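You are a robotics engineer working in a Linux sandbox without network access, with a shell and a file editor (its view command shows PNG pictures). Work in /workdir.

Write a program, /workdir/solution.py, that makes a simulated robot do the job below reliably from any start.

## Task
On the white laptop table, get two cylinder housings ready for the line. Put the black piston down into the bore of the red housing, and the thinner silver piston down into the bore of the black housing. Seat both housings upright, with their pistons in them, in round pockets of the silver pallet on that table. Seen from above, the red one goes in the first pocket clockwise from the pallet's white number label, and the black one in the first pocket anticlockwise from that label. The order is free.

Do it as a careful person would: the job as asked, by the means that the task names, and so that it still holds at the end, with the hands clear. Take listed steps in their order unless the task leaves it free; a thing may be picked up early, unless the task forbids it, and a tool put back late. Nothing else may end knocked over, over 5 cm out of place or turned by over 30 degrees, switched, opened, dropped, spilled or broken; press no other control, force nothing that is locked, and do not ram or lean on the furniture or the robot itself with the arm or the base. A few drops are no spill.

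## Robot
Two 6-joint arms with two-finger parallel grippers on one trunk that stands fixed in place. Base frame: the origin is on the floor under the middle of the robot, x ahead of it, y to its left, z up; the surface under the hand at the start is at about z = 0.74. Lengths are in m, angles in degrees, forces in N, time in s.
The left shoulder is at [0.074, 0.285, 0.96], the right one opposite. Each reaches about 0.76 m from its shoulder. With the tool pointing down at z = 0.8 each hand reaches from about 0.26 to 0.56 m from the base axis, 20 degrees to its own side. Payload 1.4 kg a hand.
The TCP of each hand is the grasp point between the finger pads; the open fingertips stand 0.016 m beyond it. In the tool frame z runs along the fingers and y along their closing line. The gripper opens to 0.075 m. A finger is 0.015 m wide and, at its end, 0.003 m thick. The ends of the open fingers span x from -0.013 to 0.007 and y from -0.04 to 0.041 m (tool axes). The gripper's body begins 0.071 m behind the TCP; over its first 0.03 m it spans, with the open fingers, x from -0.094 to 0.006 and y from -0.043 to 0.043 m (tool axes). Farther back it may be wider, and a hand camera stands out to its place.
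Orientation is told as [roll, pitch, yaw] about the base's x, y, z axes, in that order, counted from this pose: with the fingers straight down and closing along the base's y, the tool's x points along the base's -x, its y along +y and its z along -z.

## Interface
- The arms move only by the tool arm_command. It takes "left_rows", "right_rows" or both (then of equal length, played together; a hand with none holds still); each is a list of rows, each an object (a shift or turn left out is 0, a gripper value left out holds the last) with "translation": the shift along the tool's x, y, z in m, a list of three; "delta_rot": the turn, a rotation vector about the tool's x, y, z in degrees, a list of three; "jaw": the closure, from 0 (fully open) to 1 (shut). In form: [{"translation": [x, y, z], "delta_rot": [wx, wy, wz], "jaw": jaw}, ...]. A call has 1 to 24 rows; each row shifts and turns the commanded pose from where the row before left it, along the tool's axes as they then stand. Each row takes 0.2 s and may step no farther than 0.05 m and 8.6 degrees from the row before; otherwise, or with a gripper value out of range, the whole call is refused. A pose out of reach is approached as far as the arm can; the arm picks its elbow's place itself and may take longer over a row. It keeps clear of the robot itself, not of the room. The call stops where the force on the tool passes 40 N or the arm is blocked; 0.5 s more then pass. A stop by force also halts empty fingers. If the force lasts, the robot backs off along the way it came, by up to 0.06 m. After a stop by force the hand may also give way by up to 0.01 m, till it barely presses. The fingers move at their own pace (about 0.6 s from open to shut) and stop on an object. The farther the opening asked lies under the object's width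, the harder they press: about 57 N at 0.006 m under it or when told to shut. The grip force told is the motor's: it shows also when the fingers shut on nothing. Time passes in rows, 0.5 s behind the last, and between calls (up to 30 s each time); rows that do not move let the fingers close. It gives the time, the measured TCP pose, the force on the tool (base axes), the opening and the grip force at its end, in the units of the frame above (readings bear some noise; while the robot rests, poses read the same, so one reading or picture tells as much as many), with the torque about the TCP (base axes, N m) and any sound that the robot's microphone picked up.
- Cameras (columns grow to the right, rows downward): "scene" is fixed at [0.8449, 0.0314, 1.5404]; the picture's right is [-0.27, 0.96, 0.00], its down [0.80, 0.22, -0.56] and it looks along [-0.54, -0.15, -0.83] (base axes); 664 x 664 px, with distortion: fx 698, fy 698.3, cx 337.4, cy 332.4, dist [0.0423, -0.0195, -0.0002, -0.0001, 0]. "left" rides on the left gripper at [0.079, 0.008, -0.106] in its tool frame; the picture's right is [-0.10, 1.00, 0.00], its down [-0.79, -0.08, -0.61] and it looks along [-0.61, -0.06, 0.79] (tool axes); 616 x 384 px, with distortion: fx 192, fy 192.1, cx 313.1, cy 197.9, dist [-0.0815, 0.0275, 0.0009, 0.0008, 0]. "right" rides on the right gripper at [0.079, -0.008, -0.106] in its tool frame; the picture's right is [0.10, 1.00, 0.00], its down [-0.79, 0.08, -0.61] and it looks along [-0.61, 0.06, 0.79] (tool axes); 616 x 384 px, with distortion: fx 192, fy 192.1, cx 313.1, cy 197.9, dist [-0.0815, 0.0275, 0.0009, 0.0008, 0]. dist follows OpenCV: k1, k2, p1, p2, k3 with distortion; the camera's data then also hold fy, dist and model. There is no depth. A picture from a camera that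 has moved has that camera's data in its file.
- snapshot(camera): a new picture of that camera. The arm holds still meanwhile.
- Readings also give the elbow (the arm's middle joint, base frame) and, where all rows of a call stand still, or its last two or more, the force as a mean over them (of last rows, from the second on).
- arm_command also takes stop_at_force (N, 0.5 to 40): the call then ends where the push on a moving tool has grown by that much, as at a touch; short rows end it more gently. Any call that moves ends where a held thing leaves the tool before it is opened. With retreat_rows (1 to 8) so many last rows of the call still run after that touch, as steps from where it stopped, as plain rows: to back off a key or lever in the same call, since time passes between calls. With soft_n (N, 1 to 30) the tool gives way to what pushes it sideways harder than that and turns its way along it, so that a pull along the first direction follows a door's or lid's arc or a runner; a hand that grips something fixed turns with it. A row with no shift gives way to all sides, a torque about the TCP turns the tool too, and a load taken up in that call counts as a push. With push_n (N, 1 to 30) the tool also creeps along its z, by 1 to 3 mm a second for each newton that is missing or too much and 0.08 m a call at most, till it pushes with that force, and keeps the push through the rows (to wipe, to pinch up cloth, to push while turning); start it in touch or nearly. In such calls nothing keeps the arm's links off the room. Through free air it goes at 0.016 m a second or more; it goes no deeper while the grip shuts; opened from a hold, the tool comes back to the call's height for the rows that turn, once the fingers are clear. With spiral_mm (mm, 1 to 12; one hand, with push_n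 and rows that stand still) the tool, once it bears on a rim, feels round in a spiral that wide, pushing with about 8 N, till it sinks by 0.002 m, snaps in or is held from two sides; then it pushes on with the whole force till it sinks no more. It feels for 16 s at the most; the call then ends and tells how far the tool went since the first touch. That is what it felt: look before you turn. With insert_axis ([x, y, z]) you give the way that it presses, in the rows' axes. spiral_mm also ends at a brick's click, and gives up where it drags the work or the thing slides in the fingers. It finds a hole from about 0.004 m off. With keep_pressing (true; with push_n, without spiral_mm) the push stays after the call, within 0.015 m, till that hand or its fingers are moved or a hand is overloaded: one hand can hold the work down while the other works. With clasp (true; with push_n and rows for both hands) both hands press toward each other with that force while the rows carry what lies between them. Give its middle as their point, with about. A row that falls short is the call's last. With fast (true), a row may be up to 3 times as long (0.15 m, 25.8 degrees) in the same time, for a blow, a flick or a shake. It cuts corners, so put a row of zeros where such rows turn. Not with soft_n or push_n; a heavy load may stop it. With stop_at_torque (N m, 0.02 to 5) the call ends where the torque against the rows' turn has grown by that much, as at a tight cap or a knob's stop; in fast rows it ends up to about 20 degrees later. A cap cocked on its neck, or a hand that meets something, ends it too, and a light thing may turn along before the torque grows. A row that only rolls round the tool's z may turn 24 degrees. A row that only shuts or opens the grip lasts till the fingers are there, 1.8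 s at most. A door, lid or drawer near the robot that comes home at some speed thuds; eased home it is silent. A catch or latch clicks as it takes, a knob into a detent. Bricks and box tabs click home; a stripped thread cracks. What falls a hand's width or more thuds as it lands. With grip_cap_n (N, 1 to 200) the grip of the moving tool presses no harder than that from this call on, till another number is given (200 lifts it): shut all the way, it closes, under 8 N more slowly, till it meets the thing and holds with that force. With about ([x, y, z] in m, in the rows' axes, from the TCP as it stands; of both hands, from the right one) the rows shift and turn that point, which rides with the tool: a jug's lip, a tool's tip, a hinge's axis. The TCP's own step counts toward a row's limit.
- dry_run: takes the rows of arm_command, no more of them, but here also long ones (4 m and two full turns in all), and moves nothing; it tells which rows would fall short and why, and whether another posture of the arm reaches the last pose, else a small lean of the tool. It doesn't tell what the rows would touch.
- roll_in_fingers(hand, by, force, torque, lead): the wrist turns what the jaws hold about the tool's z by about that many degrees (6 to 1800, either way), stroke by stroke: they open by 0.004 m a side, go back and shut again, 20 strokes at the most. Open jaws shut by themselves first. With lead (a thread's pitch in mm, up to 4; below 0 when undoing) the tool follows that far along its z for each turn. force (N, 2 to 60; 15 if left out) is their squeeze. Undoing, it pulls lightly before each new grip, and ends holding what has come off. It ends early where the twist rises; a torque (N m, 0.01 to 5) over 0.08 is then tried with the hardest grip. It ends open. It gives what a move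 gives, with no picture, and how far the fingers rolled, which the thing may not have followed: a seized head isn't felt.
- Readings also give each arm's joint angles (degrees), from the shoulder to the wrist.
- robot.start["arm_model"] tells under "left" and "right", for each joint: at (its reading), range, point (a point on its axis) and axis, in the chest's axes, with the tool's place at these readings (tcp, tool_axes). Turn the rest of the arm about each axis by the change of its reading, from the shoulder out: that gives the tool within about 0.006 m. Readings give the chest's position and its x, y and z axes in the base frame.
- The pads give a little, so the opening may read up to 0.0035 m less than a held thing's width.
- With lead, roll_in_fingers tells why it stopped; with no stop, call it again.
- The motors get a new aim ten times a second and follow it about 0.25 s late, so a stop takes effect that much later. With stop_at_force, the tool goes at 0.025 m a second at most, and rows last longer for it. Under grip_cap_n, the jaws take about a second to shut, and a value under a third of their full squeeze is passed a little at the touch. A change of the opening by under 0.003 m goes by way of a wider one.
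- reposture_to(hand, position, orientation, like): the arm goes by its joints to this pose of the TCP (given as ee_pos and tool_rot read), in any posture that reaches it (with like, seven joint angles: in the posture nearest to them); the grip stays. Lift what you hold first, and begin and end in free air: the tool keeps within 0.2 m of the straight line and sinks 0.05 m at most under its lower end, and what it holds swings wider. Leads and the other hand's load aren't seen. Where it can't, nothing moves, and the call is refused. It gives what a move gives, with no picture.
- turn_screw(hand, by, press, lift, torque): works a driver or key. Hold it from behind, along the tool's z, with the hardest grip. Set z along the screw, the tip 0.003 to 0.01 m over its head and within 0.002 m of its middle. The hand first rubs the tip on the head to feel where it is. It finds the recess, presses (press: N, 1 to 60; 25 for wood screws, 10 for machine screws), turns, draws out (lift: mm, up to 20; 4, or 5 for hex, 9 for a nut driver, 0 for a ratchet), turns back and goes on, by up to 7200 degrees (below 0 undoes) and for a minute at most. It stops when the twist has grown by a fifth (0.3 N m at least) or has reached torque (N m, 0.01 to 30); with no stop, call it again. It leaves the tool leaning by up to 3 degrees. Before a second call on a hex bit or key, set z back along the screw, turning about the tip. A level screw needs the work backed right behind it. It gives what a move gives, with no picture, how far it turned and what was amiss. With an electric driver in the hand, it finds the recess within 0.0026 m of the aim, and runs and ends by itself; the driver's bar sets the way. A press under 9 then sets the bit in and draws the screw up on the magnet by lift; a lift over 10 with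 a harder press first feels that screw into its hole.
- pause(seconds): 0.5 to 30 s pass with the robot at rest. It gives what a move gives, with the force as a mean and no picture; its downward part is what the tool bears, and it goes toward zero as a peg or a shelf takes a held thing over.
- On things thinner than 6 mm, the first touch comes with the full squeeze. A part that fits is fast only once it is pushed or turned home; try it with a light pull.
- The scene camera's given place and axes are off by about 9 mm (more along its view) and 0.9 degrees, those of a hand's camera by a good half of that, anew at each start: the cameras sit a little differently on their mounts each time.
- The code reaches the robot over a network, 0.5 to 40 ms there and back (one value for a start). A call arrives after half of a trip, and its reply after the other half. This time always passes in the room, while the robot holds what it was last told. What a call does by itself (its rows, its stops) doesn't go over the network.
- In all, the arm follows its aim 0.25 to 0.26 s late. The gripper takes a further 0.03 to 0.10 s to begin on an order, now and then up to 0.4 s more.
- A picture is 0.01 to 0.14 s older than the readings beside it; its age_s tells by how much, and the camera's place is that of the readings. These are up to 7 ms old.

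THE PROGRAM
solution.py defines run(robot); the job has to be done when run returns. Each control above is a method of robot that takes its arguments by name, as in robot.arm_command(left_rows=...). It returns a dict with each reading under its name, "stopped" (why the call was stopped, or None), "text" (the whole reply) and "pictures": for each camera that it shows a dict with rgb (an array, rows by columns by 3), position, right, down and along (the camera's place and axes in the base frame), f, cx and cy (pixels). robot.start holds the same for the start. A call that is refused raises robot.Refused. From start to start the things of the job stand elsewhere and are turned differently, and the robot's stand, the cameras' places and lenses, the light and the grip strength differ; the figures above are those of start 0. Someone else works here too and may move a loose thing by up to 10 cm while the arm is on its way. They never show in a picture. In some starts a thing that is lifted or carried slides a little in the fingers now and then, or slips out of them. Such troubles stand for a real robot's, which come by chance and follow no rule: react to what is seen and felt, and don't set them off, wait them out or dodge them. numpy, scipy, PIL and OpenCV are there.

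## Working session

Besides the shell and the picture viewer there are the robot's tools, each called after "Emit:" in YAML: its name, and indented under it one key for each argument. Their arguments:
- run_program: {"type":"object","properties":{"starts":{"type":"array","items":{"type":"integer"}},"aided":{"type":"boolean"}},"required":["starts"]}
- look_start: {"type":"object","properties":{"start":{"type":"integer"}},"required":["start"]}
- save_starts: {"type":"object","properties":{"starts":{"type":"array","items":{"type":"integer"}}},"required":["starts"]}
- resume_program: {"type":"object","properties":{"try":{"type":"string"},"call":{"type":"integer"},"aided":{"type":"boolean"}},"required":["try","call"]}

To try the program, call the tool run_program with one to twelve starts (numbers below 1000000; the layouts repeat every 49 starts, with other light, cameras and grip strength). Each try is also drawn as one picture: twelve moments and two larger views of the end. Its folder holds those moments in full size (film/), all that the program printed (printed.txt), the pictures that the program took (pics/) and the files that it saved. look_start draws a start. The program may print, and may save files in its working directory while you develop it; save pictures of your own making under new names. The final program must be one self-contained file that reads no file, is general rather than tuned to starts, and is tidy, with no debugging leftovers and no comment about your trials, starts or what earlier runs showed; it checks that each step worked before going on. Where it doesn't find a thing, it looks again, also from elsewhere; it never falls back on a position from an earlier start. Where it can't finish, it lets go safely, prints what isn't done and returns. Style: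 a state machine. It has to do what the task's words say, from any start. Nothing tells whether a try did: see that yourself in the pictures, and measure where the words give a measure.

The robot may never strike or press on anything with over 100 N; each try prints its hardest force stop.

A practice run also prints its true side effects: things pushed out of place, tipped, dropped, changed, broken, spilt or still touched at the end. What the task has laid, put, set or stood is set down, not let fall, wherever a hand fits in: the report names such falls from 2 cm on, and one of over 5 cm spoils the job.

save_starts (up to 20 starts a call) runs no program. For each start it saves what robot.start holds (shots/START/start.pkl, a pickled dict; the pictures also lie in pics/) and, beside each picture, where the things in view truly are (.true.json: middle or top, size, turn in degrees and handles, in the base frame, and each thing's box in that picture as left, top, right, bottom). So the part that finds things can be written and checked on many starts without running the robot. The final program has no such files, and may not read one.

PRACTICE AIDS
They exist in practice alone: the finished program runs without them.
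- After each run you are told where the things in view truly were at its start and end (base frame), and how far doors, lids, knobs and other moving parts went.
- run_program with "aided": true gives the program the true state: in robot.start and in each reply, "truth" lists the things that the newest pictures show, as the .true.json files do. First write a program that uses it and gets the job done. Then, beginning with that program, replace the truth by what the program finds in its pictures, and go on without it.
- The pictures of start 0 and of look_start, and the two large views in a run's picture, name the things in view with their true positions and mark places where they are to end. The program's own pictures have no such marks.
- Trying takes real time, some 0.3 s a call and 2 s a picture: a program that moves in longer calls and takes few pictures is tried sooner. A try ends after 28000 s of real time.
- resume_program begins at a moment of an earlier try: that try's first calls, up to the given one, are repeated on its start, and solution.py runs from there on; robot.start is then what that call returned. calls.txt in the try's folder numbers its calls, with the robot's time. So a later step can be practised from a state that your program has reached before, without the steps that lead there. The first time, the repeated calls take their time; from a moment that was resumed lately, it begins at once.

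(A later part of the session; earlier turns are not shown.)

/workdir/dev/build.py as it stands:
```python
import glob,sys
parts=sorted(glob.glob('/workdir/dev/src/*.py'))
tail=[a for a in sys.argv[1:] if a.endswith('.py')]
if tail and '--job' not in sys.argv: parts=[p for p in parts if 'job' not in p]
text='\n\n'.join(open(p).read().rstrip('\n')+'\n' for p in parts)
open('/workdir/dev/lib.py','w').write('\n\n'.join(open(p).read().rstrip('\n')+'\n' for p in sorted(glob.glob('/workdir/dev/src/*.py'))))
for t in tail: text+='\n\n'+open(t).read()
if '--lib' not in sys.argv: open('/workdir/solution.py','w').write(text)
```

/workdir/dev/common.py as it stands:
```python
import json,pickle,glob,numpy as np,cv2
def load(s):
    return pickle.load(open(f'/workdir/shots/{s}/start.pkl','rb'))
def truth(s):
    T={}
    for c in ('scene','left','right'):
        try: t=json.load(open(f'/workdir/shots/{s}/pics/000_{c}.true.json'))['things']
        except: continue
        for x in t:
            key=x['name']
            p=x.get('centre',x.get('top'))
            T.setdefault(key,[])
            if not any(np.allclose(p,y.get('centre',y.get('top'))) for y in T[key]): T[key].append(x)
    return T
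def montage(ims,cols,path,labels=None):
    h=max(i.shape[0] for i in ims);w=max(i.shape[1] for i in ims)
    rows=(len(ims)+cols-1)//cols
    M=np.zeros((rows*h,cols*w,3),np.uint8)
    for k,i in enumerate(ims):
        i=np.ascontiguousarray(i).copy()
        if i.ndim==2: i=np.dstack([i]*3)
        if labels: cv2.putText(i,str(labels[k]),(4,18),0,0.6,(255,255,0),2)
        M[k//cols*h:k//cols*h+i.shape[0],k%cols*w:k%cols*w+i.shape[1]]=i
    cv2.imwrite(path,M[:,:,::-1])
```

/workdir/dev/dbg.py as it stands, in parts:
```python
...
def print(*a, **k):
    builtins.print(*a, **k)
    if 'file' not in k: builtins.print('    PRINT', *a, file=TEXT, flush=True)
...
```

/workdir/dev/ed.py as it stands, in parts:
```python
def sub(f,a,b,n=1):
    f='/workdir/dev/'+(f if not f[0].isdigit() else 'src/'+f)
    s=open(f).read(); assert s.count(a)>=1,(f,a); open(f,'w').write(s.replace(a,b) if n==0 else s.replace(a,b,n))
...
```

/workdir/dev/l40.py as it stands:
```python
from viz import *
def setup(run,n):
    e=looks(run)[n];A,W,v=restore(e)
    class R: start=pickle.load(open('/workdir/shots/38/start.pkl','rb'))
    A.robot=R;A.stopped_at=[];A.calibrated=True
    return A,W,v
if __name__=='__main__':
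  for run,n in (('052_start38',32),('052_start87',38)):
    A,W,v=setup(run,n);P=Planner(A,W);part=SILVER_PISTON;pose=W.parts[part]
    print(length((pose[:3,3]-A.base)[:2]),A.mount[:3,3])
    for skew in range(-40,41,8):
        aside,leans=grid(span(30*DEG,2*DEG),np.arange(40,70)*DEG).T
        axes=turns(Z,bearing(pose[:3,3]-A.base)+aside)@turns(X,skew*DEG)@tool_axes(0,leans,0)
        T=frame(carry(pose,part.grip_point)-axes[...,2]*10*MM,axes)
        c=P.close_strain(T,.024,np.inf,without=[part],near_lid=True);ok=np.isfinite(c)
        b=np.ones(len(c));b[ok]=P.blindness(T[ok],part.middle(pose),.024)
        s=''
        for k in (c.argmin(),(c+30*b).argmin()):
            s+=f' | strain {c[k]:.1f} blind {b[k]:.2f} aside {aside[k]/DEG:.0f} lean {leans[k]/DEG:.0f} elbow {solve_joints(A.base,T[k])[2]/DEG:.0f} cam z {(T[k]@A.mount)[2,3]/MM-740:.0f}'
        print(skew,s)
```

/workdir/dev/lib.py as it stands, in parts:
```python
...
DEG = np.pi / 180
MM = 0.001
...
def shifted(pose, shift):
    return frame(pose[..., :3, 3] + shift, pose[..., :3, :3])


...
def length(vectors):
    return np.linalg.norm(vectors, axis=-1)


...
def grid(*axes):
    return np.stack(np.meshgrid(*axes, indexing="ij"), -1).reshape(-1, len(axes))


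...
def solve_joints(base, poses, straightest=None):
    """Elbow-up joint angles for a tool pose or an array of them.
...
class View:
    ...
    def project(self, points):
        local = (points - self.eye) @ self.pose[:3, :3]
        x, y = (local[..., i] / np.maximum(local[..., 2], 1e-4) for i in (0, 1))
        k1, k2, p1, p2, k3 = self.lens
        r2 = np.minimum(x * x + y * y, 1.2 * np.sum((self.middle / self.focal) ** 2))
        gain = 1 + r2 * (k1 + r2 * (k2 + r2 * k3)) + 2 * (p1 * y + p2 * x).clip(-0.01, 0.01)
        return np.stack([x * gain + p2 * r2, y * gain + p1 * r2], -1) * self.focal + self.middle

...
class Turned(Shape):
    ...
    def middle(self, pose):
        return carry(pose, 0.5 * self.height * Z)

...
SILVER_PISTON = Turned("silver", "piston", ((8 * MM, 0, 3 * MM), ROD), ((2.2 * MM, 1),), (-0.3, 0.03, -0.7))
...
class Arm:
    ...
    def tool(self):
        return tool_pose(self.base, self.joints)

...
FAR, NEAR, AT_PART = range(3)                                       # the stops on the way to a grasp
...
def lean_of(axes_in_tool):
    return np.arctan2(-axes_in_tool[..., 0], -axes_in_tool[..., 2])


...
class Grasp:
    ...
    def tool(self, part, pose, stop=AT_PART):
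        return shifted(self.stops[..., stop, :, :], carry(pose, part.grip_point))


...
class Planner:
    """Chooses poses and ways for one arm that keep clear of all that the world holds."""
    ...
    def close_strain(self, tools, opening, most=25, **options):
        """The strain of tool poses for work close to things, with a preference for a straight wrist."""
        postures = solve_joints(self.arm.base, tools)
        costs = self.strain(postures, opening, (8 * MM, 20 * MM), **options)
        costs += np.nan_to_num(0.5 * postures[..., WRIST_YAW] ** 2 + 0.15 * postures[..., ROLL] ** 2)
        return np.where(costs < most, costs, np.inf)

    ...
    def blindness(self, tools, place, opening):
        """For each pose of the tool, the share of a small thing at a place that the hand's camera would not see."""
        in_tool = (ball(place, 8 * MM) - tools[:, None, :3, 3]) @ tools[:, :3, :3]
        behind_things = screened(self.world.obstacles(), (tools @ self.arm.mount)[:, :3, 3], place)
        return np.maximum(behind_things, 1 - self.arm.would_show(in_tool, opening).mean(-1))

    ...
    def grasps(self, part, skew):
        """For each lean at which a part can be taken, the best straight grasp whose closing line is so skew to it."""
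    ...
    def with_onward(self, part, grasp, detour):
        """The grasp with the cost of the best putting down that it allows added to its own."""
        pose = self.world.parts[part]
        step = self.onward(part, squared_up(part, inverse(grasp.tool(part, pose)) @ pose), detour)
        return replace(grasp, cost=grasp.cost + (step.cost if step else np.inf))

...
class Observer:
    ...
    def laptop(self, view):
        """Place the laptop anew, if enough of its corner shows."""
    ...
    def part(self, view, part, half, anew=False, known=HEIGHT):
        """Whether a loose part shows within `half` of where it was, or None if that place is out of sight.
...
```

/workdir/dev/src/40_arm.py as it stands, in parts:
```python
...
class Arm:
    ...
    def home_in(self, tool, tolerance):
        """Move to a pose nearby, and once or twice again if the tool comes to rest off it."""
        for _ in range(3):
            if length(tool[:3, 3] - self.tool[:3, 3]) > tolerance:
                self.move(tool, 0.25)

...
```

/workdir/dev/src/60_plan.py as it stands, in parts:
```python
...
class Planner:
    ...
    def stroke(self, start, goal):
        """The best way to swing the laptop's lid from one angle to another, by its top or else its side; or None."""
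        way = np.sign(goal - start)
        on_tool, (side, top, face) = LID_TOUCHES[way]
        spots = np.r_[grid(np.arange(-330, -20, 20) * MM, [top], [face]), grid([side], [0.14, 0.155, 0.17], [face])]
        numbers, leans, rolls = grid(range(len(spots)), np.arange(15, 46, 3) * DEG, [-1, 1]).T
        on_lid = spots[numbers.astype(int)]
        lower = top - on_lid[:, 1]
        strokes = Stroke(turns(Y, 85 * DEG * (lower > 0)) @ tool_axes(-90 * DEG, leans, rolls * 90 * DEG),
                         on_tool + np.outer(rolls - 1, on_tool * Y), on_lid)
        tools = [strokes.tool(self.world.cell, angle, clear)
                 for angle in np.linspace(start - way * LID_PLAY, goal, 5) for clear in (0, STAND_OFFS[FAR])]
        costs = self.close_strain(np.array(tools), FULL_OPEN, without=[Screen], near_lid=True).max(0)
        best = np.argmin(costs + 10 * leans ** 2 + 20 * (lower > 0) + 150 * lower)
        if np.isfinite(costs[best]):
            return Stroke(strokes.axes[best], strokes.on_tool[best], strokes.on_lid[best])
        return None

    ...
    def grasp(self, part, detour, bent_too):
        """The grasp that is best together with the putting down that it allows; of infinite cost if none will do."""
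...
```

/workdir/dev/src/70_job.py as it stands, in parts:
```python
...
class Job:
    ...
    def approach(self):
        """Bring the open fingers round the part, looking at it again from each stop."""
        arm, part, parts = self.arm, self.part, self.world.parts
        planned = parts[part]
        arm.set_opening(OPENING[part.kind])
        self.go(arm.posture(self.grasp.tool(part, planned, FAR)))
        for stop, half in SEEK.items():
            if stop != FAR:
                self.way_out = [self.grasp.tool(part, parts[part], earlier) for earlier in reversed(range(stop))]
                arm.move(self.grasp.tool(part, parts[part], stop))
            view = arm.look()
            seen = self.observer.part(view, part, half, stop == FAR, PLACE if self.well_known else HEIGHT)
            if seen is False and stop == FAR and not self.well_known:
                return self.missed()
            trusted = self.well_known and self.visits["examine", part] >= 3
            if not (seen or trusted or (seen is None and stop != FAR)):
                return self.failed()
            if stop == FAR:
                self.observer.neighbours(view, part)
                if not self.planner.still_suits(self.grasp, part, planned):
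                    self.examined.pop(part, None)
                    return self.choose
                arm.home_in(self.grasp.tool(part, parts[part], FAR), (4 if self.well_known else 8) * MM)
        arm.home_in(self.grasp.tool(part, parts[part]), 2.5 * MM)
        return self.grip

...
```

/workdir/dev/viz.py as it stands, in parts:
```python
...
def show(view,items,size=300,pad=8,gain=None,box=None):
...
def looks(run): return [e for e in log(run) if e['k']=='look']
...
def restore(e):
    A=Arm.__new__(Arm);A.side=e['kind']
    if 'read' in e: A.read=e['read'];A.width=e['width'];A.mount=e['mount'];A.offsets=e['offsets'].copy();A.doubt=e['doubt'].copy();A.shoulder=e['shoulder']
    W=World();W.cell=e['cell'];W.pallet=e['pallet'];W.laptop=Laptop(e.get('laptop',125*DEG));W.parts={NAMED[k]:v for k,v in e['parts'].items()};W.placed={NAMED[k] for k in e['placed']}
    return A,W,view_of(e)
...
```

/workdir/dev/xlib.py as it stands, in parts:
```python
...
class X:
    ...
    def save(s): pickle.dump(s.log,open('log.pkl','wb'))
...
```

```bash
cd /workdir/dev && cat src/40_arm.py; cat flow.sh; cat dbg.py
```

```text
# ---------------------------------------------------------------- one arm

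FULL_OPEN = 0.075
GRIP_FORCE = 30
ROW_SHIFT, ROW_TURN, ROWS_A_CALL = 0.04, 8 * DEG, 24
STICTION = np.array([0.22, 0.7, 0.6, 0.4, 0.3, 0.25]) * DEG     # how far a joint trails its aim
OFFSET_DRIFT, DRIFT_SPAN = 1 * DEG, 50 * DEG                    # how much the offsets change, over how far a move
MOST_DROOP, MOST_SHORTFALL = 1.5 * DEG, 25 * MM                 # of a joint and of the tool, with nothing in the way
SWING, SHOULDER, ELBOW, WRIST_YAW, ROLL = 0, 1, 2, 4, 5


class Interrupted(Exception):
    """A move ended early: the arm met something, fell short or lost what it held."""


class Arm:
    """Moves one arm and keeps an estimate of how its true pose differs from the readings.

    `offsets` holds what is to be added to the six joint readings and to the x and y of the shoulder, `doubt` their
    covariance. They change with the posture, so away from the last picture they fall back to their usual values.
    """

    def __init__(self, robot, side):
        self.robot, self.side = robot, side
        self.shoulder = np.array([*robot.start["arm_model"][side]["point"][0][:2], SHOULDER_Z])
        self.take(robot.start)
        self.aim, self.droop = self.read.copy(), np.zeros(6)
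        self.mount = inverse(tool_pose(self.shoulder, self.read)) @ camera_pose(robot.start["pictures"][side])
        self.offsets = np.zeros(8)
        self.doubt = np.diag([3 * DEG] * 6 + [0.015] * 2) ** 2
        self.usual_offsets, self.usual_doubt = self.offsets, self.doubt
        self.calibrated = False
        self.last_seen_at = self.read
        self.stopped_at = []

    def take(self, reply):
        roll, pitch, yaw = np.radians(reply[self.side + "_tool_rot"])
        rotation = turn(yaw * Z) @ turn(pitch * Y) @ turn(roll * X) @ TOOL_DOWN
        self.read = solve_joints(self.shoulder, frame(reply[self.side + "_ee_pos"], rotation), straightest=0)
        self.width, self.told_joints = reply[self.side + "_width"], list(reply[self.side + "_joint angles"])

    @property
    def base(self):
        return self.shoulder + [*self.offsets[6:], 0]

    @property
    def joints(self):
        return self.read + self.offsets[:6]

    @property
    def tool(self):
        return tool_pose(self.base, self.joints)

    def posture(self, tool):
        """Joint angles for a pose of the tool, or for the nearest that the stretched arm reaches."""
        joints = solve_joints(self.base, tool, JOINT_LOW[ELBOW] + self.offsets[ELBOW])
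        return np.clip(joints - self.offsets[:6], JOINT_LOW, JOINT_HIGH) + self.offsets[:6]

    def call(self, control, **arguments):
        try:
            reply = control(**arguments)
        except self.robot.Refused as refusal:
            raise Interrupted(str(refusal)) from refusal
        self.take(reply)
        if reply["stopped"] or "out of reach" in reply["text"]:
            self.aim = self.read
            self.stopped_at.append(self.joints)
            raise Interrupted(reply["stopped"] or "out of reach")

    def play(self, rows, **options):
        self.call(self.robot.arm_command, **{self.side + "_rows": rows}, **options)

    def anchor(self):
        """Command the tool's present pose outright. Rows count from the commanded pose, which a stop leaves unknown."""
        aim = np.clip(self.read + self.droop, JOINT_LOW, JOINT_HIGH)
        pose = tool_pose(self.shoulder, aim)
        angles = Rotation.from_matrix(pose[:3, :3] @ TOOL_DOWN.T).as_euler("xyz", degrees=True)
        self.call(self.robot.reposture_to, hand=self.side, position=pose[:3, 3].tolist(), orientation=angles.tolist(),
                  like=self.told_joints)
        self.aim = aim

    def command(self, aims):
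        """Play joint aims, one a row."""
        for first in range(0, len(aims), ROWS_A_CALL):
            batch = aims[first:first + ROWS_A_CALL]
            poses = [tool_pose(self.shoulder, aim) for aim in [self.aim, *batch]]
            steps = [inverse(before) @ after for before, after in zip(poses, poses[1:])]
            self.play([{"translation": step[:3, 3].tolist(), "delta_rot": (turn_of(step[:3, :3]) / DEG).tolist()}
                       for step in steps])
            self.aim = batch[-1]

    def rows_to(self, start, end, pace):
        """Joint aims on the straight line between two postures, in steps that a row may take."""
        for count in itertools.count(1):
            aims = np.linspace(start, end, count + 1)
            origins, axes = link_frames(self.shoulder, aims)[-1]
            cosines = (np.sum(axes[1:] * axes[:-1], (1, 2)) - 1) / 2
            if length(np.diff(origins, axis=0)).max() <= pace * ROW_SHIFT and cosines.min() >= np.cos(pace * ROW_TURN):
                return list(aims[1:])

    def travel(self, postures, pace, frozen=(), in_air=True):
        """Go through true postures, aiming past each by what the joints' friction holds back.

        In free air, what is missing at the end tells how far the joints droop there.
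        """
        aims, start = [self.aim], self.joints
        for before, posture in zip([start, *postures], postures):
            aim = posture - self.offsets[:6] + self.droop + STICTION * np.tanh((posture - before) / (0.15 * DEG))
            aim[list(frozen)] = (self.read + self.droop)[list(frozen)]
            aims += self.rows_to(aims[-1], aim, pace)
        self.command(aims[1:])
        if in_air:
            if length((tool_pose(self.base, postures[-1]) - self.tool)[:3, 3]) > MOST_SHORTFALL:
                self.stopped_at.append(self.joints)
                raise Interrupted("something holds the arm back")
            moved = np.abs(postures[-1] - start) > 0.5 * DEG
            self.droop = (self.droop + 0.6 * moved * (postures[-1] - self.joints)).clip(-MOST_DROOP, MOST_DROOP)

    def move(self, tool, pace=0.3, in_air=True):
        """Take the tool to a pose nearby on a straight line."""
        start = self.tool
        shares = np.linspace(0, 1, int(length((tool - start)[:3, 3]) / 0.015) + 2)[1:]
        self.travel([self.posture(between(start, tool, share)) for share in shares], pace, in_air=in_air)

    def home_in(self, tool, tolerance):
        """Move to a pose nearby, and once or twice again if the tool comes to rest off it."""
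        for _ in range(3):
            if length(tool[:3, 3] - self.tool[:3, 3]) > tolerance:
                self.move(tool, 0.25)

    def rise(self, height):
        self.move(shifted(self.tool, height * Z), in_air=False)

    def nudge(self, point, goal, direction):
        """Bring a point of the tool frame level with a goal along one direction, by shaking a single joint."""
        at_rest = self.read + self.droop
        for _ in range(4):
            place = carry(self.tool, point)
            error = (goal - place) @ direction
            if abs(error) < 0.4 * MM:
                break
            joint = WRIST_YAW if abs(error) < 4 * MM else SWING
            step = error / (jacobian(self.base, self.joints, place)[:3, joint] @ direction)
            at_rest[joint] = self.read[joint] + self.droop[joint] + step
            swings = np.sign(step) * STICTION[joint] * np.array([3, -2.6, 2.3, -1.9, 1.6, -1.2, 0])
            self.command(list(at_rest + np.outer(swings, np.eye(6)[joint])))

    def set_opening(self, opening):
        """Ease the joints' strain, so that nothing jerks, then move the fingers and wait for them."""
        self.command(self.rows_to(self.aim, self.read + self.droop, 0.5))
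        row = {"jaw": float(np.clip(1 - opening / FULL_OPEN, 0, 1))}
        for _ in range(5):
            before = self.width
            self.play([row], grip_cap_n=GRIP_FORCE)
            if abs(self.width - opening) < 1.5 * MM or abs(self.width - before) < 0.4 * MM:
                break

    def keep_calibration(self):
        self.usual_offsets, self.usual_doubt = self.offsets, self.doubt + np.diag([OFFSET_DRIFT] * 6 + [0, 0]) ** 2
        self.calibrated = True

    def look(self):
        picture = self.robot.snapshot(camera=self.side)["pictures"][self.side]
        moved = length((self.read - self.last_seen_at) * [1, 1, 1, 1, 1, 0.5]) + 2 * DEG
        if self.calibrated:
            kept = np.exp(-0.5 * (moved / DRIFT_SPAN) ** 2)
            self.offsets = kept * self.offsets + (1 - kept) * self.usual_offsets
            self.doubt = kept ** 2 * self.doubt + (1 - kept ** 2) * self.usual_doubt
        else:
            self.doubt = self.doubt + np.diag([OFFSET_DRIFT * moved / DRIFT_SPAN] * 6 + [0, 0]) ** 2
        self.last_seen_at = self.read
        view = View(picture, self.tool @ self.mount)
        Fingers(self.width).hide(view, self.tool)
        return view

    def would_show(self, points, opening):
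        """Whether points of the tool frame would be in the hand's picture, with the fingers at this opening."""
        view = View(self.robot.start["pictures"][self.side], self.mount)
        Fingers(opening).hide(view, frame())
        return view.shows(view.project(points), 12)

    def correct(self, view, fit, truth, known, noise):
        """Improve the offsets by a fit whose true pose is known in some components of its twist.

        The view is moved with the arm, and the fit's pose is returned as it then stands.
        """
        seen = inverse(view.pose) @ fit.pose
        slopes = np.c_[jacobian(self.base, self.joints, fit.pose[:3, 3]), np.eye(6, 2)][known]
        spread = slopes @ self.doubt @ slopes.T + (fit.covariance + np.diag(noise) ** 2)[np.ix_(known, known)]
        gain = self.doubt @ slopes.T @ np.linalg.inv(spread)
        self.offsets = self.offsets + gain @ twist_between(fit.pose, truth)[known]
        self.doubt = self.doubt - gain @ slopes @ self.doubt
        view.pose = self.tool @ self.mount
        return view.pose @ seen

    def find_mount(self, view):
        """Place the camera on the hand from where it sees the open fingers; whether they were clear."""
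        fingers, bare = Fingers(self.width), copy.copy(view)
        bare.pose, bare.hidden = self.mount, 0 * view.hidden
        shifts = grid(span(0.016, MM), span(0.016, MM), span(0.012, 3 * MM)) @ self.mount[:3, :3].T
        guess, _ = best_shift(bare, fingers, frame(), shifts)
        fit = fit_outline(bare, fingers, guess, [0.01] * 3 + [0.3 * DEG] * 3, reach=3)
        if fit.support < 0.55:
            return False
        self.mount = inverse(fit.pose) @ self.mount
        view.pose, view.hidden = self.tool @ self.mount, bare.hidden
        fingers.hide(view, self.tool)
        return True
#!/bin/bash
# flow.sh run from_t to_t : compact state flow
grep -E "^ *[0-9.]+ c[0-9]+|seating|discover|PRINT|STOP|part False|pallet False|housing False|piston False" /workdir/runs/$1/log.txt | awk -v a=${2:-0} -v b=${3:-99999} '/^ *[0-9.]+ c[0-9]+/{t=$1} t>=a&&t<=b' | sed -E 's/ cpu[0-9]+//; s/ +/ /g; s/ w[0-9.]+ q.*//; s/^ //; s/\.[0-9] c[0-9]+ / /; s/housing/h/g; s/piston/p/g; s/black /b/g; s/silver /s/g; s/red /r/g; s/False False False/no/; s/moved.*//; s/\[ +/[/; s/discover [a-z]+/disc/' | awk '{printf "%s|", $0} END{print ""}'
# ---- debugging tail
import pickle, time
np.set_printoptions(precision=1, suppress=True, linewidth=200)
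LOG, TEXT, CUR = [], open('log.txt', 'w'), dict(t=0, truth=None, job=None, state='')
def say(*a): print(*a, file=TEXT, flush=True)
import builtins
def print(*a, **k):
    builtins.print(*a, **k)
    if 'file' not in k: builtins.print('    PRINT', *a, file=TEXT, flush=True)
def truth_of(p):
    ts = CUR['truth'] or []
    get = lambda n: [t for t in ts if t['name'].startswith(n)]
    c = get({'black housing': 'small-bore housing', 'black piston': 'large piston', 'silver piston': 'small piston'}.get(str(p), 'large-bore housing'))
    k = get('fourth pocket' if p in (RED_HOUSING, BLACK_PISTON) else 'second pocket')
    if not c or not k: return ''
    t = min(c, key=lambda t: length(np.subtract(t['centre'], k[0]['top'])))
    return f"TRUE {(np.subtract(t['centre'], k[0]['top']) / MM).round()} t{t['tilt']}"
def keep(view, kind, **more):
    J = CUR['job']
    LOG.append(dict(k='look', n=sum(e['k'] == 'look' for e in LOG), kind=kind, state=CUR['state'], part=str(J.part), rgb=view.rgb.astype(np.uint8), t=CUR['t'],
                    view={k: x for k, x in vars(view).items() if k not in ('rgb', 'light', 'smoothed')}, parts={str(p): x for p, x in J.world.parts.items()},
                    laptop=J.world.laptop.angle, pallet=J.world.pallet, cell=J.world.cell, hold=J.hold, truth=CUR['truth'], placed=[str(p) for p in J.world.placed], **more))
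    say('    look', LOG[-1]['n'], kind)
class Spy:
    def __init__(s, robot): s.r = robot; s.start = robot.start; s.Refused = robot.Refused; s.calls = 0
    def __getattr__(s, name):
        def call(**k):
            r = getattr(s.r, name)(**k); s.calls += 1
            CUR['t'] = r.get('time_s', CUR['t']); CUR['truth'] = r.get('truth', CUR['truth']); CUR['reply'] = r
            if name == 'reposture_to' and CUR['state'] != 'survey': say('    anchored', r['stopped'])
            if name == 'arm_command':
                side = 'left' if 'left_rows' in k else 'right'
                LOG.append(dict(k='cmd', call=s.calls, state=CUR['state'], rows=len(k[side + '_rows']), t=CUR['t'], f=r[side + '_contact_force'], pos=r[side + '_ee_pos'], w=r[side + '_width']))
                if r['stopped'] or 'out of reach' in r['text'] or 'sound' in r['text']: say('    STOP/SOUND', r['stopped'], [l for l in r['text'].split('\n') if 'reach' in l or 'sound' in l], r[side + '_contact_force'])
            return r
        return call
def wrap(cls, name, after=None, before=None):
    f = getattr(cls, name)
    def g(self, *a, **k):
        b = before and before(self, *a, **k)
        r = f(self, *a, **k)
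        if after: after(r, b, self, *a, **k)
        return r
    g.__name__ = name; setattr(cls, name, g)
wrap(Arm, 'look', lambda v, b, A: keep(v, A.side, read=A.read, width=A.width, mount=A.mount, offsets=A.offsets, tool=A.tool, doubt=A.doubt.copy(), shoulder=A.shoulder))
wrap(Job, 'scene_view', lambda v, b, J: keep(v, 'scene'))
def state_before(J, name):
    if name == 'land': say(f'    finger height {finger_height(J.hold)/MM:.1f}')
    CUR['state'] = name; say(f"{CUR['t']:6.1f} c{J.robot.calls} {name} {J.part} {J.arm.side[0]} w{J.arm.width/MM:.1f} q{(J.arm.read/DEG).round()} cpu{time.process_time():.0f}")
    if name == 'approach':
        T = J.grasp.tool(J.part, J.world.parts[J.part]); ax = J.world.parts[J.part][:3, 2]
        say(f'    grasp cost {J.grasp.cost:.1f} lean {lean_of(ax@T[:3,:3])/DEG:.0f} skew {np.arcsin(ax@T[:3,1])/DEG:.0f} far {(J.grasp.stops[0]-J.grasp.stops[2])[:3,3]/MM} at {J.world.parts[J.part][:3,3]/MM} tilt {tilt_of(J.world.parts[J.part])/DEG:.0f}')
    if name == 'grip': say('    grasp error (tool)', (J.arm.tool[:3, 3] - J.grasp.tool(J.part, J.world.parts[J.part])[:3, 3]) @ J.arm.tool[:3, :3] / MM)
    if name == 'land': say(f'    slide cost {J.step.cost:.1f} tilt {J.step.tilt/DEG:.0f} off', off(J), 'droop', J.arm.droop / DEG)
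def off(J):
    u = heading(J.step.plane); return np.array([u, np.cross(Z, u), Z]) @ ((J.arm.tool @ J.hold)[:3, 3] - J.planner.entry(J.part)) / MM
for n in 'survey choose calibrate find_pallet search examine approach grip lift carry align land slide release inspect straighten put_aside tip_lid sight_lid swing_lid recover give_up finish'.split():
    wrap(Job, n, before=functools.partial(state_before, name=n))
wrap(Job, 'press', lambda r, b, J, *a: say('    pressed to', off(J), CUR['reply'][J.arm.side + '_contact_force']))
def travelled(r, b, A, postures, pace, frozen=(), in_air=True):
    e = length((tool_pose(A.base, postures[-1]) - A.tool)[:3, 3]) / MM
    LOG.append(dict(k='travel', state=CUR['state'], in_air=in_air, short=e, res=postures[-1] - A.joints, q=A.read, droop=A.droop))
    if in_air and e > 8: say(f'    short by {e:.0f}', (postures[-1] - A.joints) / DEG)
wrap(Arm, 'travel', travelled)
wrap(Arm, 'set_opening', lambda r, b, A, o, *a: o < 0.007 and say(f"    shut {a} w {A.width/MM:.1f} F {CUR['reply'][A.side + '_grip_force']} dt {CUR['t'] - b:.1f}"), lambda *a: CUR['t'])
wrap(Arm, 'nudge', None, lambda A, *a: say('    before nudge', off(CUR['job'])))
wrap(Arm, 'find_mount', lambda r, b, A, v: say('    mount', r, A.mount[:3, 3] / MM))
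wrap(Arm, 'correct', lambda r, b, A, v, fit, truth, known, noise: say(f'    correct sup {fit.support:.2f} ev {fit.evidence:.0f} dev', (twist_between(fit.pose, truth) * np.r_[[1e3] * 3, [57.3] * 3])[known], 'offs', A.offsets * np.r_[[57.3] * 6, 1e3, 1e3]))
wrap(Observer, 'pallet', lambda r, b, O, *a: say('    pallet', r, 'moved', (twist_between(b, O.world.pallet) * np.r_[[1e3] * 3, [57.3] * 3])[[0, 1, 5]]), lambda O, *a: O.world.pallet)
wrap(Observer, 'part', lambda r, b, O, v, p, *a, **k: say('    part', r, 'moved', (O.world.parts[p][:3, 3] - b[:3, 3]) / MM, f'tilt {tilt_of(O.world.parts[p])/DEG:.0f}'), lambda O, v, p, *a, **k: O.world.parts[p])
wrap(Observer, 'hold', lambda r, b, O, v, p, h: say('    hold', r[:3, 3] / MM, f'lean {lean_of(r[:3,2])/DEG:.1f} change', (r[:3, 3] - h[:3, 3]) / MM, f'{(lean_of(r[:3,2])-lean_of(h[:3,2]))/DEG:.1f}', 'KEPT' if r is h else '', f'est {((O.arm.tool@r@frame(.5*p.height*Z))[:3,3]-O.world.seat(O.world.housing_for.get(p,p))[:3,3])/MM} t{tilt_of(O.arm.tool@r)/DEG:.0f}' if CUR['state'] == 'align' else '', truth_of(p) if CUR['state'] == 'align' else ''))
wrap(Observer, 'seating', lambda r, b, O, v, p: say(f'    seating {r[0]:.2f}', truth_of(p)))
wrap(Observer, 'housing', lambda r, b, O, v, p, *a: say('    housing', r, (O.world.parts[p][:3, 3] - O.world.seat(p)[:3, 3]) / MM, f'tilt {tilt_of(O.world.parts[p])/DEG:.1f}'))
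wrap(Observer, 'piston_seated', lambda r, b, O, v, p: say('    piston', r, CUR['shift'], truth_of(p)))
def spy_fn(name, after):
    f = globals()[name]
    def g(*a, **k):
        r = f(*a, **k); after(r, *a, **k); return r
    globals()[name] = g
spy_fn('best_shift', lambda r, v, sh, g, s: isinstance(sh, RodEnd) and CUR.update(shift=((r[0][:3, 3] - g[:3, 3]) / MM, round(float(r[1]), 1))))
spy_fn('fit_part', lambda r, v, p, g, *a, **k: CUR['state'] not in ('survey', 'search') and say(f'      fit {p} x{len(g)}', r and f'merit {r.merit:.2f} sup {r.support:.2f} seen {r.seen:.2f} ev {r.evidence:.0f} z {r.pose[2,3]/MM:.1f} tilt {tilt_of(r.pose)/DEG:.1f}'))
spy_fn('search_part', lambda r, v, p, c, h, fl, *a: r and r.merit > .5 and say(f'      search {p} floor {fl:.3f} merit {r.merit:.2f} sup {r.support:.2f}', r.pose[:3, 3] / MM, round(tilt_of(r.pose) / DEG)))
wrap(Observer, 'laptop', lambda r, b, O, v: say('    laptop moved', (twist_between(b, O.world.cell) * np.r_[[1e3] * 3, [57.3] * 3])[[0, 1, 5]]), lambda O, v: O.world.cell)
spy_fn('discover', lambda r, v, W, p, *a: say('    discover', p, r, r and W.parts[p][:3, 3] / MM, r and round(tilt_of(W.parts[p]) / DEG)))
spy_fn('search_pallet', lambda r, *a: say(f'    search_pallet {r.support:.2f}', r.pose[:3, 3] / MM, round(bearing(r.pose[:3, 0]) / DEG)))
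spy_fn('lodged', lambda r, p, s: say('    lodged', r is not None and r / MM, truth_of(p)))
def true_lid():
    return [(t['name'], t.get('now'), t.get('centre'), t.get('yaw')) for t in CUR['truth'] or [] if t['name'].startswith('laptop') and 'key' not in t['name']]
wrap(Observer, 'lid', lambda r, b, O, v: say('    lid', r, round(O.world.laptop.angle / DEG, 1), 'cell moved', (twist_between(b, O.world.cell) * np.r_[[1e3] * 3, [57.3] * 3])[[0, 1, 5]], true_lid()[:1]), lambda O, v: O.world.cell)
wrap(Stroke, 'angle', lambda r, b, S, c, t: say(f'    stroke angle {r/DEG:.1f}', CUR['reply'][CUR['job'].arm.side + '_contact_force'], 'off', (carry(inverse(c @ Laptop(r).lid) @ t, S.on_tool) - S.on_lid) / MM))
def run(robot):
    J = CUR['job'] = Job(Spy(robot))
    try: J.run()
    except Exception:
        import traceback; say(traceback.format_exc()); raise
    finally: pickle.dump(LOG, open('log.pkl', 'wb'))
```

```bash
cd /workdir/dev && python build.py --lib && cat > l41.py <<'E'
from l40 import *
import lib,time
for run,n in (('052_start38',32),('052_start87',38)):
    A,W,v=setup(run,n);P=Planner(A,W);part=SILVER_PISTON;pose=W.parts[part]
    print(run,'lid',W.laptop.angle/DEG,length((pose[:3,3]-A.base)[:2]))
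    out=[]
    for skew in np.radians([0,8,16,25,30,35,40,45]):
        orig=Planner.grasp_costs
        def gc(self,part,grasps,most=25):
            c=orig(self,part,grasps,most); ok=np.isfinite(c)
            if ok.any():
                c[ok]+=6*self.blindness(grasps.tool(part,pose,NEAR)[ok],part.middle(pose),.024)+6*self.blindness(grasps.tool(part,pose,AT_PART)[ok],part.middle(pose),.024)
            return c
        Planner.grasp_costs=gc
        gs=P.grasps(part,skew)[:3]
        Planner.grasp_costs=orig
        for g in gs:
            go=P.with_onward(part,g,6)
            T=g.tool(part,pose);b=[P.blindness(g.tool(part,pose,s)[None],part.middle(pose),.024)[0] for s in range(3)]
            print(f'skew {np.arcsin(T[2,1])/DEG:.0f} lean {lean_of(T[2,:3])/DEG:.0f} cost {g.cost:.1f} onward {go.cost:.1f} blind {np.round(b,2)} elbow {solve_joints(A.base,T)[2]/DEG:.0f} strain {P.close_strain(T[None],.024,np.inf,without=[part],near_lid=True)[0]:.1f}')
E
python l41.py
```

```text
052_start38 lid 52.35668290623966 0.7188427251902128
skew 16 lean 55 cost 30.2 onward 30.5 blind [0. 0. 1.] elbow 30 strain 18.2
skew 25 lean 55 cost 24.1 onward 24.4 blind [0.   0.17 1.  ] elbow 31 strain 7.7
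skew -30 lean 50 cost 23.1 onward 23.2 blind [0.   0.17 0.67] elbow 31 strain 6.5
skew 30 lean 55 cost 28.1 onward 28.4 blind [0. 0. 1.] elbow 33 strain 10.1
skew 35 lean 55 cost 21.7 onward 22.0 blind [0.   0.17 0.17] elbow 31 strain 8.7
skew -35 lean 50 cost 22.4 onward 22.5 blind [0.   0.   0.83] elbow 36 strain 5.0
skew -35 lean 45 cost 33.5 onward 33.5 blind [0.17 1.   1.  ] elbow 33 strain 5.6
skew -40 lean 50 cost 25.3 onward 25.4 blind [0.   0.17 0.83] elbow 40 strain 4.7
skew -40 lean 45 cost 27.7 onward 27.8 blind [0.   0.33 1.  ] elbow 34 strain 4.3
skew -40 lean 40 cost 35.3 onward 35.3 blind [0.17 1.   1.  ] elbow 34 strain 5.3
skew -45 lean 45 cost 29.1 onward 29.2 blind [0.   0.33 1.  ] elbow 40 strain 3.6
skew -45 lean 50 cost 30.2 onward 30.3 blind [0.   0.17 0.83] elbow 42 strain 6.7
skew -45 lean 40 cost 31.1 onward 31.1 blind [0.  0.5 1. ] elbow 36 strain 4.0
052_start87 lid 49.534324344278744 0.7181973856562849
skew 16 lean 55 cost 29.2 onward 29.4 blind [0.   0.   0.67] elbow 31 strain 19.6
skew 25 lean 55 cost 28.0 onward 28.3 blind [0.   0.17 1.  ] elbow 38 strain 12.2
skew -30 lean 50 cost 20.2 onward 20.4 blind [0.   0.17 0.33] elbow 32 strain 6.0
skew 30 lean 55 cost 29.1 onward 29.4 blind [0.   0.17 1.  ] elbow 34 strain 11.4
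skew -35 lean 50 cost 19.8 onward 19.9 blind [0.   0.17 0.33] elbow 37 strain 4.4
skew -35 lean 45 cost 27.5 onward 27.6 blind [0.17 0.5  0.83] elbow 33 strain 4.6
skew 35 lean 55 cost 29.2 onward 29.5 blind [0.   0.17 0.67] elbow 35 strain 10.5
skew -40 lean 50 cost 21.4 onward 21.5 blind [0.   0.17 0.33] elbow 40 strain 4.0
skew -40 lean 45 cost 22.8 onward 22.9 blind [0.   0.17 0.5 ] elbow 35 strain 3.9
skew -40 lean 40 cost 32.8 onward 32.8 blind [0.17 0.83 1.  ] elbow 35 strain 4.2
skew -45 lean 45 cost 24.3 onward 24.3 blind [0.   0.17 0.5 ] elbow 40 strain 3.2
skew -45 lean 50 cost 24.3 onward 24.4 blind [0.   0.17 0.83] elbow 47 strain 3.3
skew -45 lean 40 cost 27.0 onward 27.0 blind [0.   0.17 0.83] elbow 37 strain 3.6
```

```bash
cd /workdir/dev && cat viz.py; for r in 38 87 136; do echo == $r; grep -nE "approach silver p|grip silver p|grasp cost|    part |look |shut|PRINT|grasp error" /workdir/runs/052_start$r/log.txt | awk '/approach silver/{f=1} f' | cut -c1-150 | head -48; done
```

```text
from lib import *
from common import montage,load,truth
import pickle
np.set_printoptions(precision=2,suppress=True,linewidth=200)
def show(view,items,size=300,pad=8,gain=None,box=None):
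    U=[];W=[]
    for shape,pose in items:
        e=shape.outline(carry(inverse(pose),view.eye));P,uv,n=in_picture(view,e,pose)
        off,st=nearest_steps(view.light@shape.channel,uv,n,e[:,9],1.5)
        U.append(uv);W.append(np.where(view.shows(uv),st**2/(st**2+shape.faint**2)/(1+(off/.375)**2),-1))
    uv=np.vstack(U);w=np.concatenate(W)
    c=(uv.min(0)+uv.max(0))/2;h=(uv.max(0)-uv.min(0)).max()/2+pad
    if box: c,h=np.array(box[:2]),box[2]
    z=size/(2*h);lo=c-h
    im=cv2.warpAffine(view.rgb,np.float32([[z,0,-lo[0]*z],[0,z,-lo[1]*z]]),(size,size),flags=cv2.INTER_CUBIC).clip(0,255)
    im=(255*(im/255)**.6 if gain is None else np.clip(150+(im/(np.median(im.reshape(-1,3),0)+1)-1)*150*gain,0,255)).astype(np.uint8)
    for a,k in zip(uv,w): cv2.circle(im,tuple(((a-lo)*z*8).clip(-1e5,1e5).astype(int)),8,(0,255,0) if k>.3 else (255,0,0) if k>=0 else (0,0,255),-1,cv2.LINE_AA,3)
    return im

def view_of(e):
    v=View.__new__(View);vars(v).update(e['view']);v.rgb=e['rgb'].astype(np.float32);v.light=(v.rgb/255)**GAMMA;v.smoothed=functools.cache(lambda c:cv2.GaussianBlur(v.rgb@np.float32(c),(0,0),.8));return v
def log(run): return pickle.load(open(f'/workdir/runs/{run}/log.pkl','rb'))
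NAMED={str(p):p for p in PARTS}
def looks(run): return [e for e in log(run) if e['k']=='look']
def tr(e,name,k=0):
    t=[t for t in e['truth'] if t['name']==name]
    return t[k] if len(t)>k else None
def restore(e):
    A=Arm.__new__(Arm);A.side=e['kind']
    if 'read' in e: A.read=e['read'];A.width=e['width'];A.mount=e['mount'];A.offsets=e['offsets'].copy();A.doubt=e['doubt'].copy();A.shoulder=e['shoulder']
    W=World();W.cell=e['cell'];W.pallet=e['pallet'];W.laptop=Laptop(e.get('laptop',125*DEG));W.parts={NAMED[k]:v for k,v in e['parts'].items()};W.placed={NAMED[k] for k in e['placed']}
    return A,W,view_of(e)
def true_part(e,part):
    ts=e['truth'] or []
    name={'black housing':'small-bore housing','black piston':'large piston','silver piston':'small piston'}.get(str(part),'large-bore housing')
    c=[t for t in ts if t['name']==name]
    if name=='large-bore housing':
        r=tr(e,'housing red')
        if r is None: return None if part==RED_HOUSING or len(c)!=1 else c[0]
        near=[t for t in c if length(np.subtract(t['centre'],r['top']))<.02]
        c=near if part==RED_HOUSING else [t for t in c if t not in near]
    return c[0] if c else None
== 38
209: 195.8 c109 approach silver piston l w75.0 q[-0. 53. 64. 16. 13. 13.] cpu52
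210:    grasp cost 14.3 lean 55 skew 19 far [-89.6  22.9  72.7] at [792.3 241.6 740. ] tilt 0
212:    look 32 left
217:    part True moved [ 0.3 -0.2  0. ] tilt 0
219:    look 33 left
222:    part True moved [ 0.1 -0.1  0. ] tilt 0
223:    PRINT approach: something holds the arm back
229: 225.6 c125 approach silver piston l w24.1 q[-2. 51. 77. -5. 12. 28.] cpu62
230:    grasp cost 16.6 lean 52 skew -32 far [-70.   49.9  41.8] at [792.6 241.4 740. ] tilt 0
231:    look 34 left
236:    part True moved [-0.3  0.   0. ] tilt 0
238:    look 35 left
240:    part None moved [0. 0. 0.] tilt 0
241:    look 36 left
243:    part None moved [0. 0. 0.] tilt 0
244: 245.0 c134 grip silver piston l w24.1 q[ -3.  81.  40.  -3.  -3. -40.] cpu62
245:    grasp error (tool) [-0.5  0.7 -0.5]
246:    shut () w 7.8 F 15.9 dt 3.0
247:    shut () w 7.2 F 47.2 dt 2.4
249:    look 37 left
253:    look 38 left
258:    look 39 left
273:    look 40 left
282:    grasp cost 0.0 lean 35 skew 0 far [ 0.  0. 60.] at [539.9 423.7 740. ] tilt 0
283:    look 41 left
288:    part True moved [-1.8 -2.   0. ] tilt 0
289:    look 42 left
292:    part True moved [ 1.6 -0.1  0. ] tilt 0
293:    look 43 left
296:    part True moved [-0.2 -0.5  0. ] tilt 0
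298:    grasp error (tool) [0.1 0.4 0.6]
299:    shut () w 7.5 F 36.6 dt 3.6
300:    shut () w 7.5 F 36.4 dt 1.4
302:    look 44 left
306:    look 45 left
311:    look 46 left
326:    look 47 left
335:    look 48 left
344:    look 49 left
347:    look 50 left
350:    look 51 left
358:    PRINT swing_lid: something holds the arm back
364:    look 52 left
370:    look 53 left
376:    look 54 left
382:    look 55 left
388:    look 56 left
393:    PRINT Not done: the laptop's lid is not back as it was.
== 87
188: 160.2 c115 approach silver piston l w56.3 q[-41.  30.  99.  28.  -1.  -2.] cpu27
189:    grasp cost 0.0 lean 40 skew 0 far [ 0.  0. 60.] at [516.2 353.3 740. ] tilt 0
190:    look 26 left
194:    part False moved [0. 0. 0.] tilt 0
196:    look 27 left
200:    look 28 left
203:    look 29 scene
207:    look 30 left
211:    look 31 left
217:    look 32 left
222:    part True moved [ 3.9 -5.   0. ] tilt 0
229:    look 33 left
241:    look 34 left
244:    look 35 left
247:    look 36 left
252:    look 37 left
257:    part True moved [-5.2  3.9  0. ] tilt 0
261: 236.5 c150 approach silver piston l w75.3 q[-0. 56. 59. 17. 13. 13.] cpu52
262:    grasp cost 14.3 lean 52 skew -32 far [-64.3  51.3  51.7] at [795.7 246.1 740. ] tilt 0
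263:    look 38 left
268:    part True moved [ 0.1 -0.   0. ] tilt 0
270:    look 39 left
272:    part None moved [0. 0. 0.] tilt 0
273:    look 40 left
275:    part None moved [0. 0. 0.] tilt 0
276: 259.4 c159 grip silver piston l w23.8 q[ -2.  83.  37.  -2.   1. -39.] cpu53
277:    grasp error (tool) [0.7 1.5 0.2]
278:    shut () w 6.9 F 0.0 dt 2.6
279:    shut () w 0.0 F 1.8 dt 1.7
282:    look 41 left
287:    part True moved [10.2 -0.1  0. ] tilt 0
291: 270.8 c169 approach silver piston l w24.1 q[-5. 51. 68. 11. -1. -2.] cpu63
292:    grasp cost 19.7 lean 52 skew -35 far [-81.5  66.   52. ] at [806. 246. 740.] tilt 0
293:    look 42 left
298:    part True moved [-0.1  0.1  0. ] tilt 0
300:    look 43 left
302:    part None moved [0. 0. 0.] tilt 0
304:    look 44 left
306:    part None moved [0. 0. 0.] tilt 0
308: 293.8 c180 grip silver piston l w24.2 q[ -2.  84.  34.  -2.  -1. -42.] cpu63
309:    grasp error (tool) [-1.1 -0.  -0.9]
310:    shut () w 5.8 F 0.2 dt 2.8
313:    look 45 left
317:    part True moved [-2.1 12.4 10. ] tilt 105
322:    grasp cost 0.0 lean 35 skew 0 far [ 0.  0. 60.] at [542.6 425.9 740. ] tilt 0
323:    look 46 left
328:    part True moved [0.1 1.2 0. ] tilt 0
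329:    look 47 left
== 136
249: 228.3 c139 approach silver piston l w74.9 q[-1. 53. 65. 15. 13. 15.] cpu51
250:    grasp cost 13.8 lean 57 skew 17 far [-44.8  25.3  59.5] at [783.6 215.  740. ] tilt 0
251:    look 36 left
256:    part True moved [-0.  -0.1  0. ] tilt 0
258:    look 37 left
261:    part True moved [-0.5  0.1  0. ] tilt 0
262:    PRINT approach: something holds the arm back
268: 256.3 c155 approach silver piston l w24.1 q[-2. 59. 65. -5. 12. 29.] cpu61
269:    grasp cost 14.1 lean 57 skew 24 far [-88.9  48.6  72.2] at [783.1 215.  740. ] tilt 0
270:    look 38 left
275:    part True moved [0.  0.1 0. ] tilt 0
278:    look 39 left
281:    part True moved [-0.  -0.2  0. ] tilt 0
283:    look 40 left
285:    part None moved [0. 0. 0.] tilt 0
286: 275.8 c165 grip silver piston l w24.1 q[-3. 84. 34.  1. 19. 40.] cpu62
287:    grasp error (tool) [ 0.6  0.7 -0.5]
288:    shut () w 6.0 F 0.0 dt 3.3
291:    look 41 left
296:    part True moved [ 3.6 -9.6  0. ] tilt 0
300: 286.0 c173 approach silver piston l w24.3 q[-1. 53. 64. 15. 13. 15.] cpu72
301:    grasp cost 18.8 lean 52 skew -35 far [-39.4  73.8  46.4] at [786.7 205.3 740. ] tilt 0
302:    look 42 left
307:    part True moved [ 0.2 -0.1  0. ] tilt 0
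309:    look 43 left
311:    part None moved [0. 0. 0.] tilt 0
312:    look 44 left
314:    part None moved [0. 0. 0.] tilt 0
315: 305.9 c182 grip silver piston l w24.3 q[ -4.  83.  36.  -4.  -2. -42.] cpu72
316:    grasp error (tool) [-0.4 -2.4 -0.5]
317:    shut () w 6.2 F 0.1 dt 2.7
321:    look 45 left
325:    part False moved [0. 0. 0.] tilt 0
327:    look 46 left
332:    look 47 left
335:    look 48 scene
340:    look 49 left
343:    look 50 left
348:    look 51 left
352:    look 52 left
355:    look 53 left
360:    look 54 left
364:    look 55 left
367:    look 56 left
370:    look 57 left
373:    look 58 left
377:    look 59 scene
382:    look 60 left
```

```bash
cd /workdir/dev && cat > l42.py <<'E'
from viz import *
from PIL import Image
ims=[]
for run,ns in (('052_start38',(34,35,36)),('052_start87',(38,39,40)),('052_start87',(42,43,44)),('052_start136',(38,39,40)),('052_start136',(42,43,44))):
    L=looks(run);row=[]
    for n in ns:
        A,W,v=restore(L[n]);p=W.parts[SILVER_PISTON]
        c=v.project(SILVER_PISTON.middle(p)[None])[0]
        row.append(show(v,[(SILVER_PISTON,p)],size=300,box=(c[0],c[1],70)))
    ims.append(np.vstack(row))
Image.fromarray(np.hstack(ims)).save('/tmp/a.png')
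E
python l42.py
```

```text
(no output)
```

View /tmp/a.png

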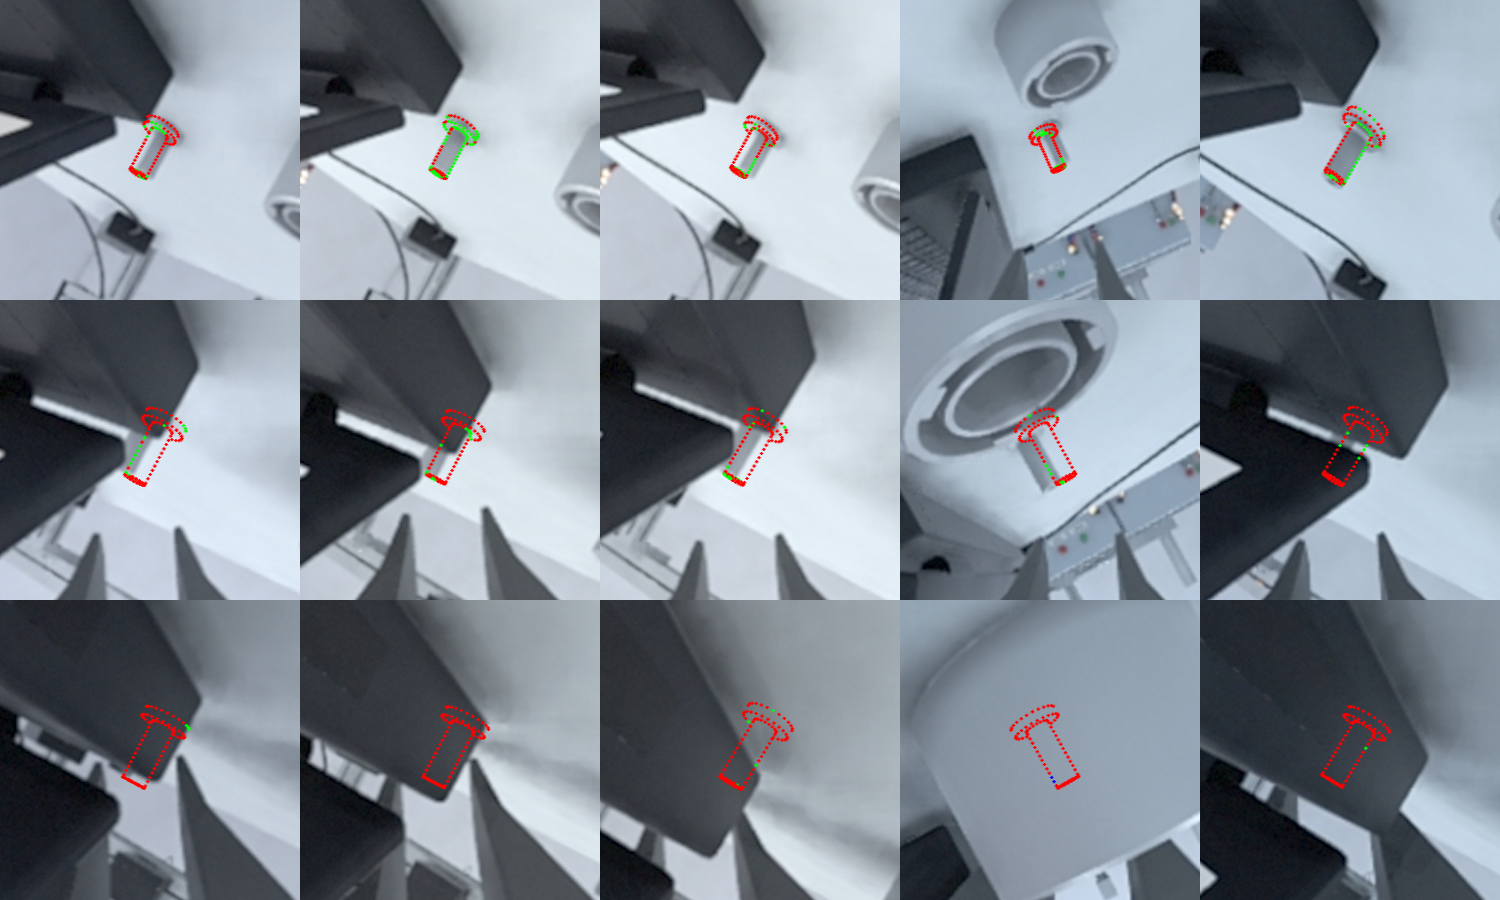

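```bash
cd /workdir/dev && cat > /tmp/e.py <<'E'
from ed import *
sub('60_plan.py','''        spots = np.r_[grid(np.arange(-330, -20, 20) * MM, [top], [face]), grid([side], [0.14, 0.155, 0.17], [face])]
''','''        spots = np.r_[grid(np.arange(-330, -20, 20) * MM, [top], [face]),
                      grid([side], np.arange(125, 180, 15) * MM, [face])]
''')
sub('40_arm.py','if abs(self.width - opening) < 1.5 * MM or','if abs(self.width - opening) < 0.8 * MM or')
sub('70_job.py','''        arm.home_in(self.grasp.tool(part, parts[part]), 2.5 * MM)
''','''        tool = self.grasp.tool(part, parts[part])
        farther = 0 if seen else 4 * MM             # a hidden part is better met too deep than by its edge
        arm.home_in(shifted(tool, farther * tool[:3, 2] * [1, 1, 0]), 2.5 * MM)
''')
E
PYTHONPATH=.:$PYTHONPATH python /tmp/e.py && python build.py dbg.py --job && grep -n "JOINT_LOW" src/10_kinematics.py | head -3
```

```text
11:JOINT_LOW = np.array([-140, -85, 28, -86, -80, -116]) * DEG
75:    room = np.nan_to_num(np.minimum(joints - JOINT_LOW, JOINT_HIGH - joints), nan=-1.0)
```

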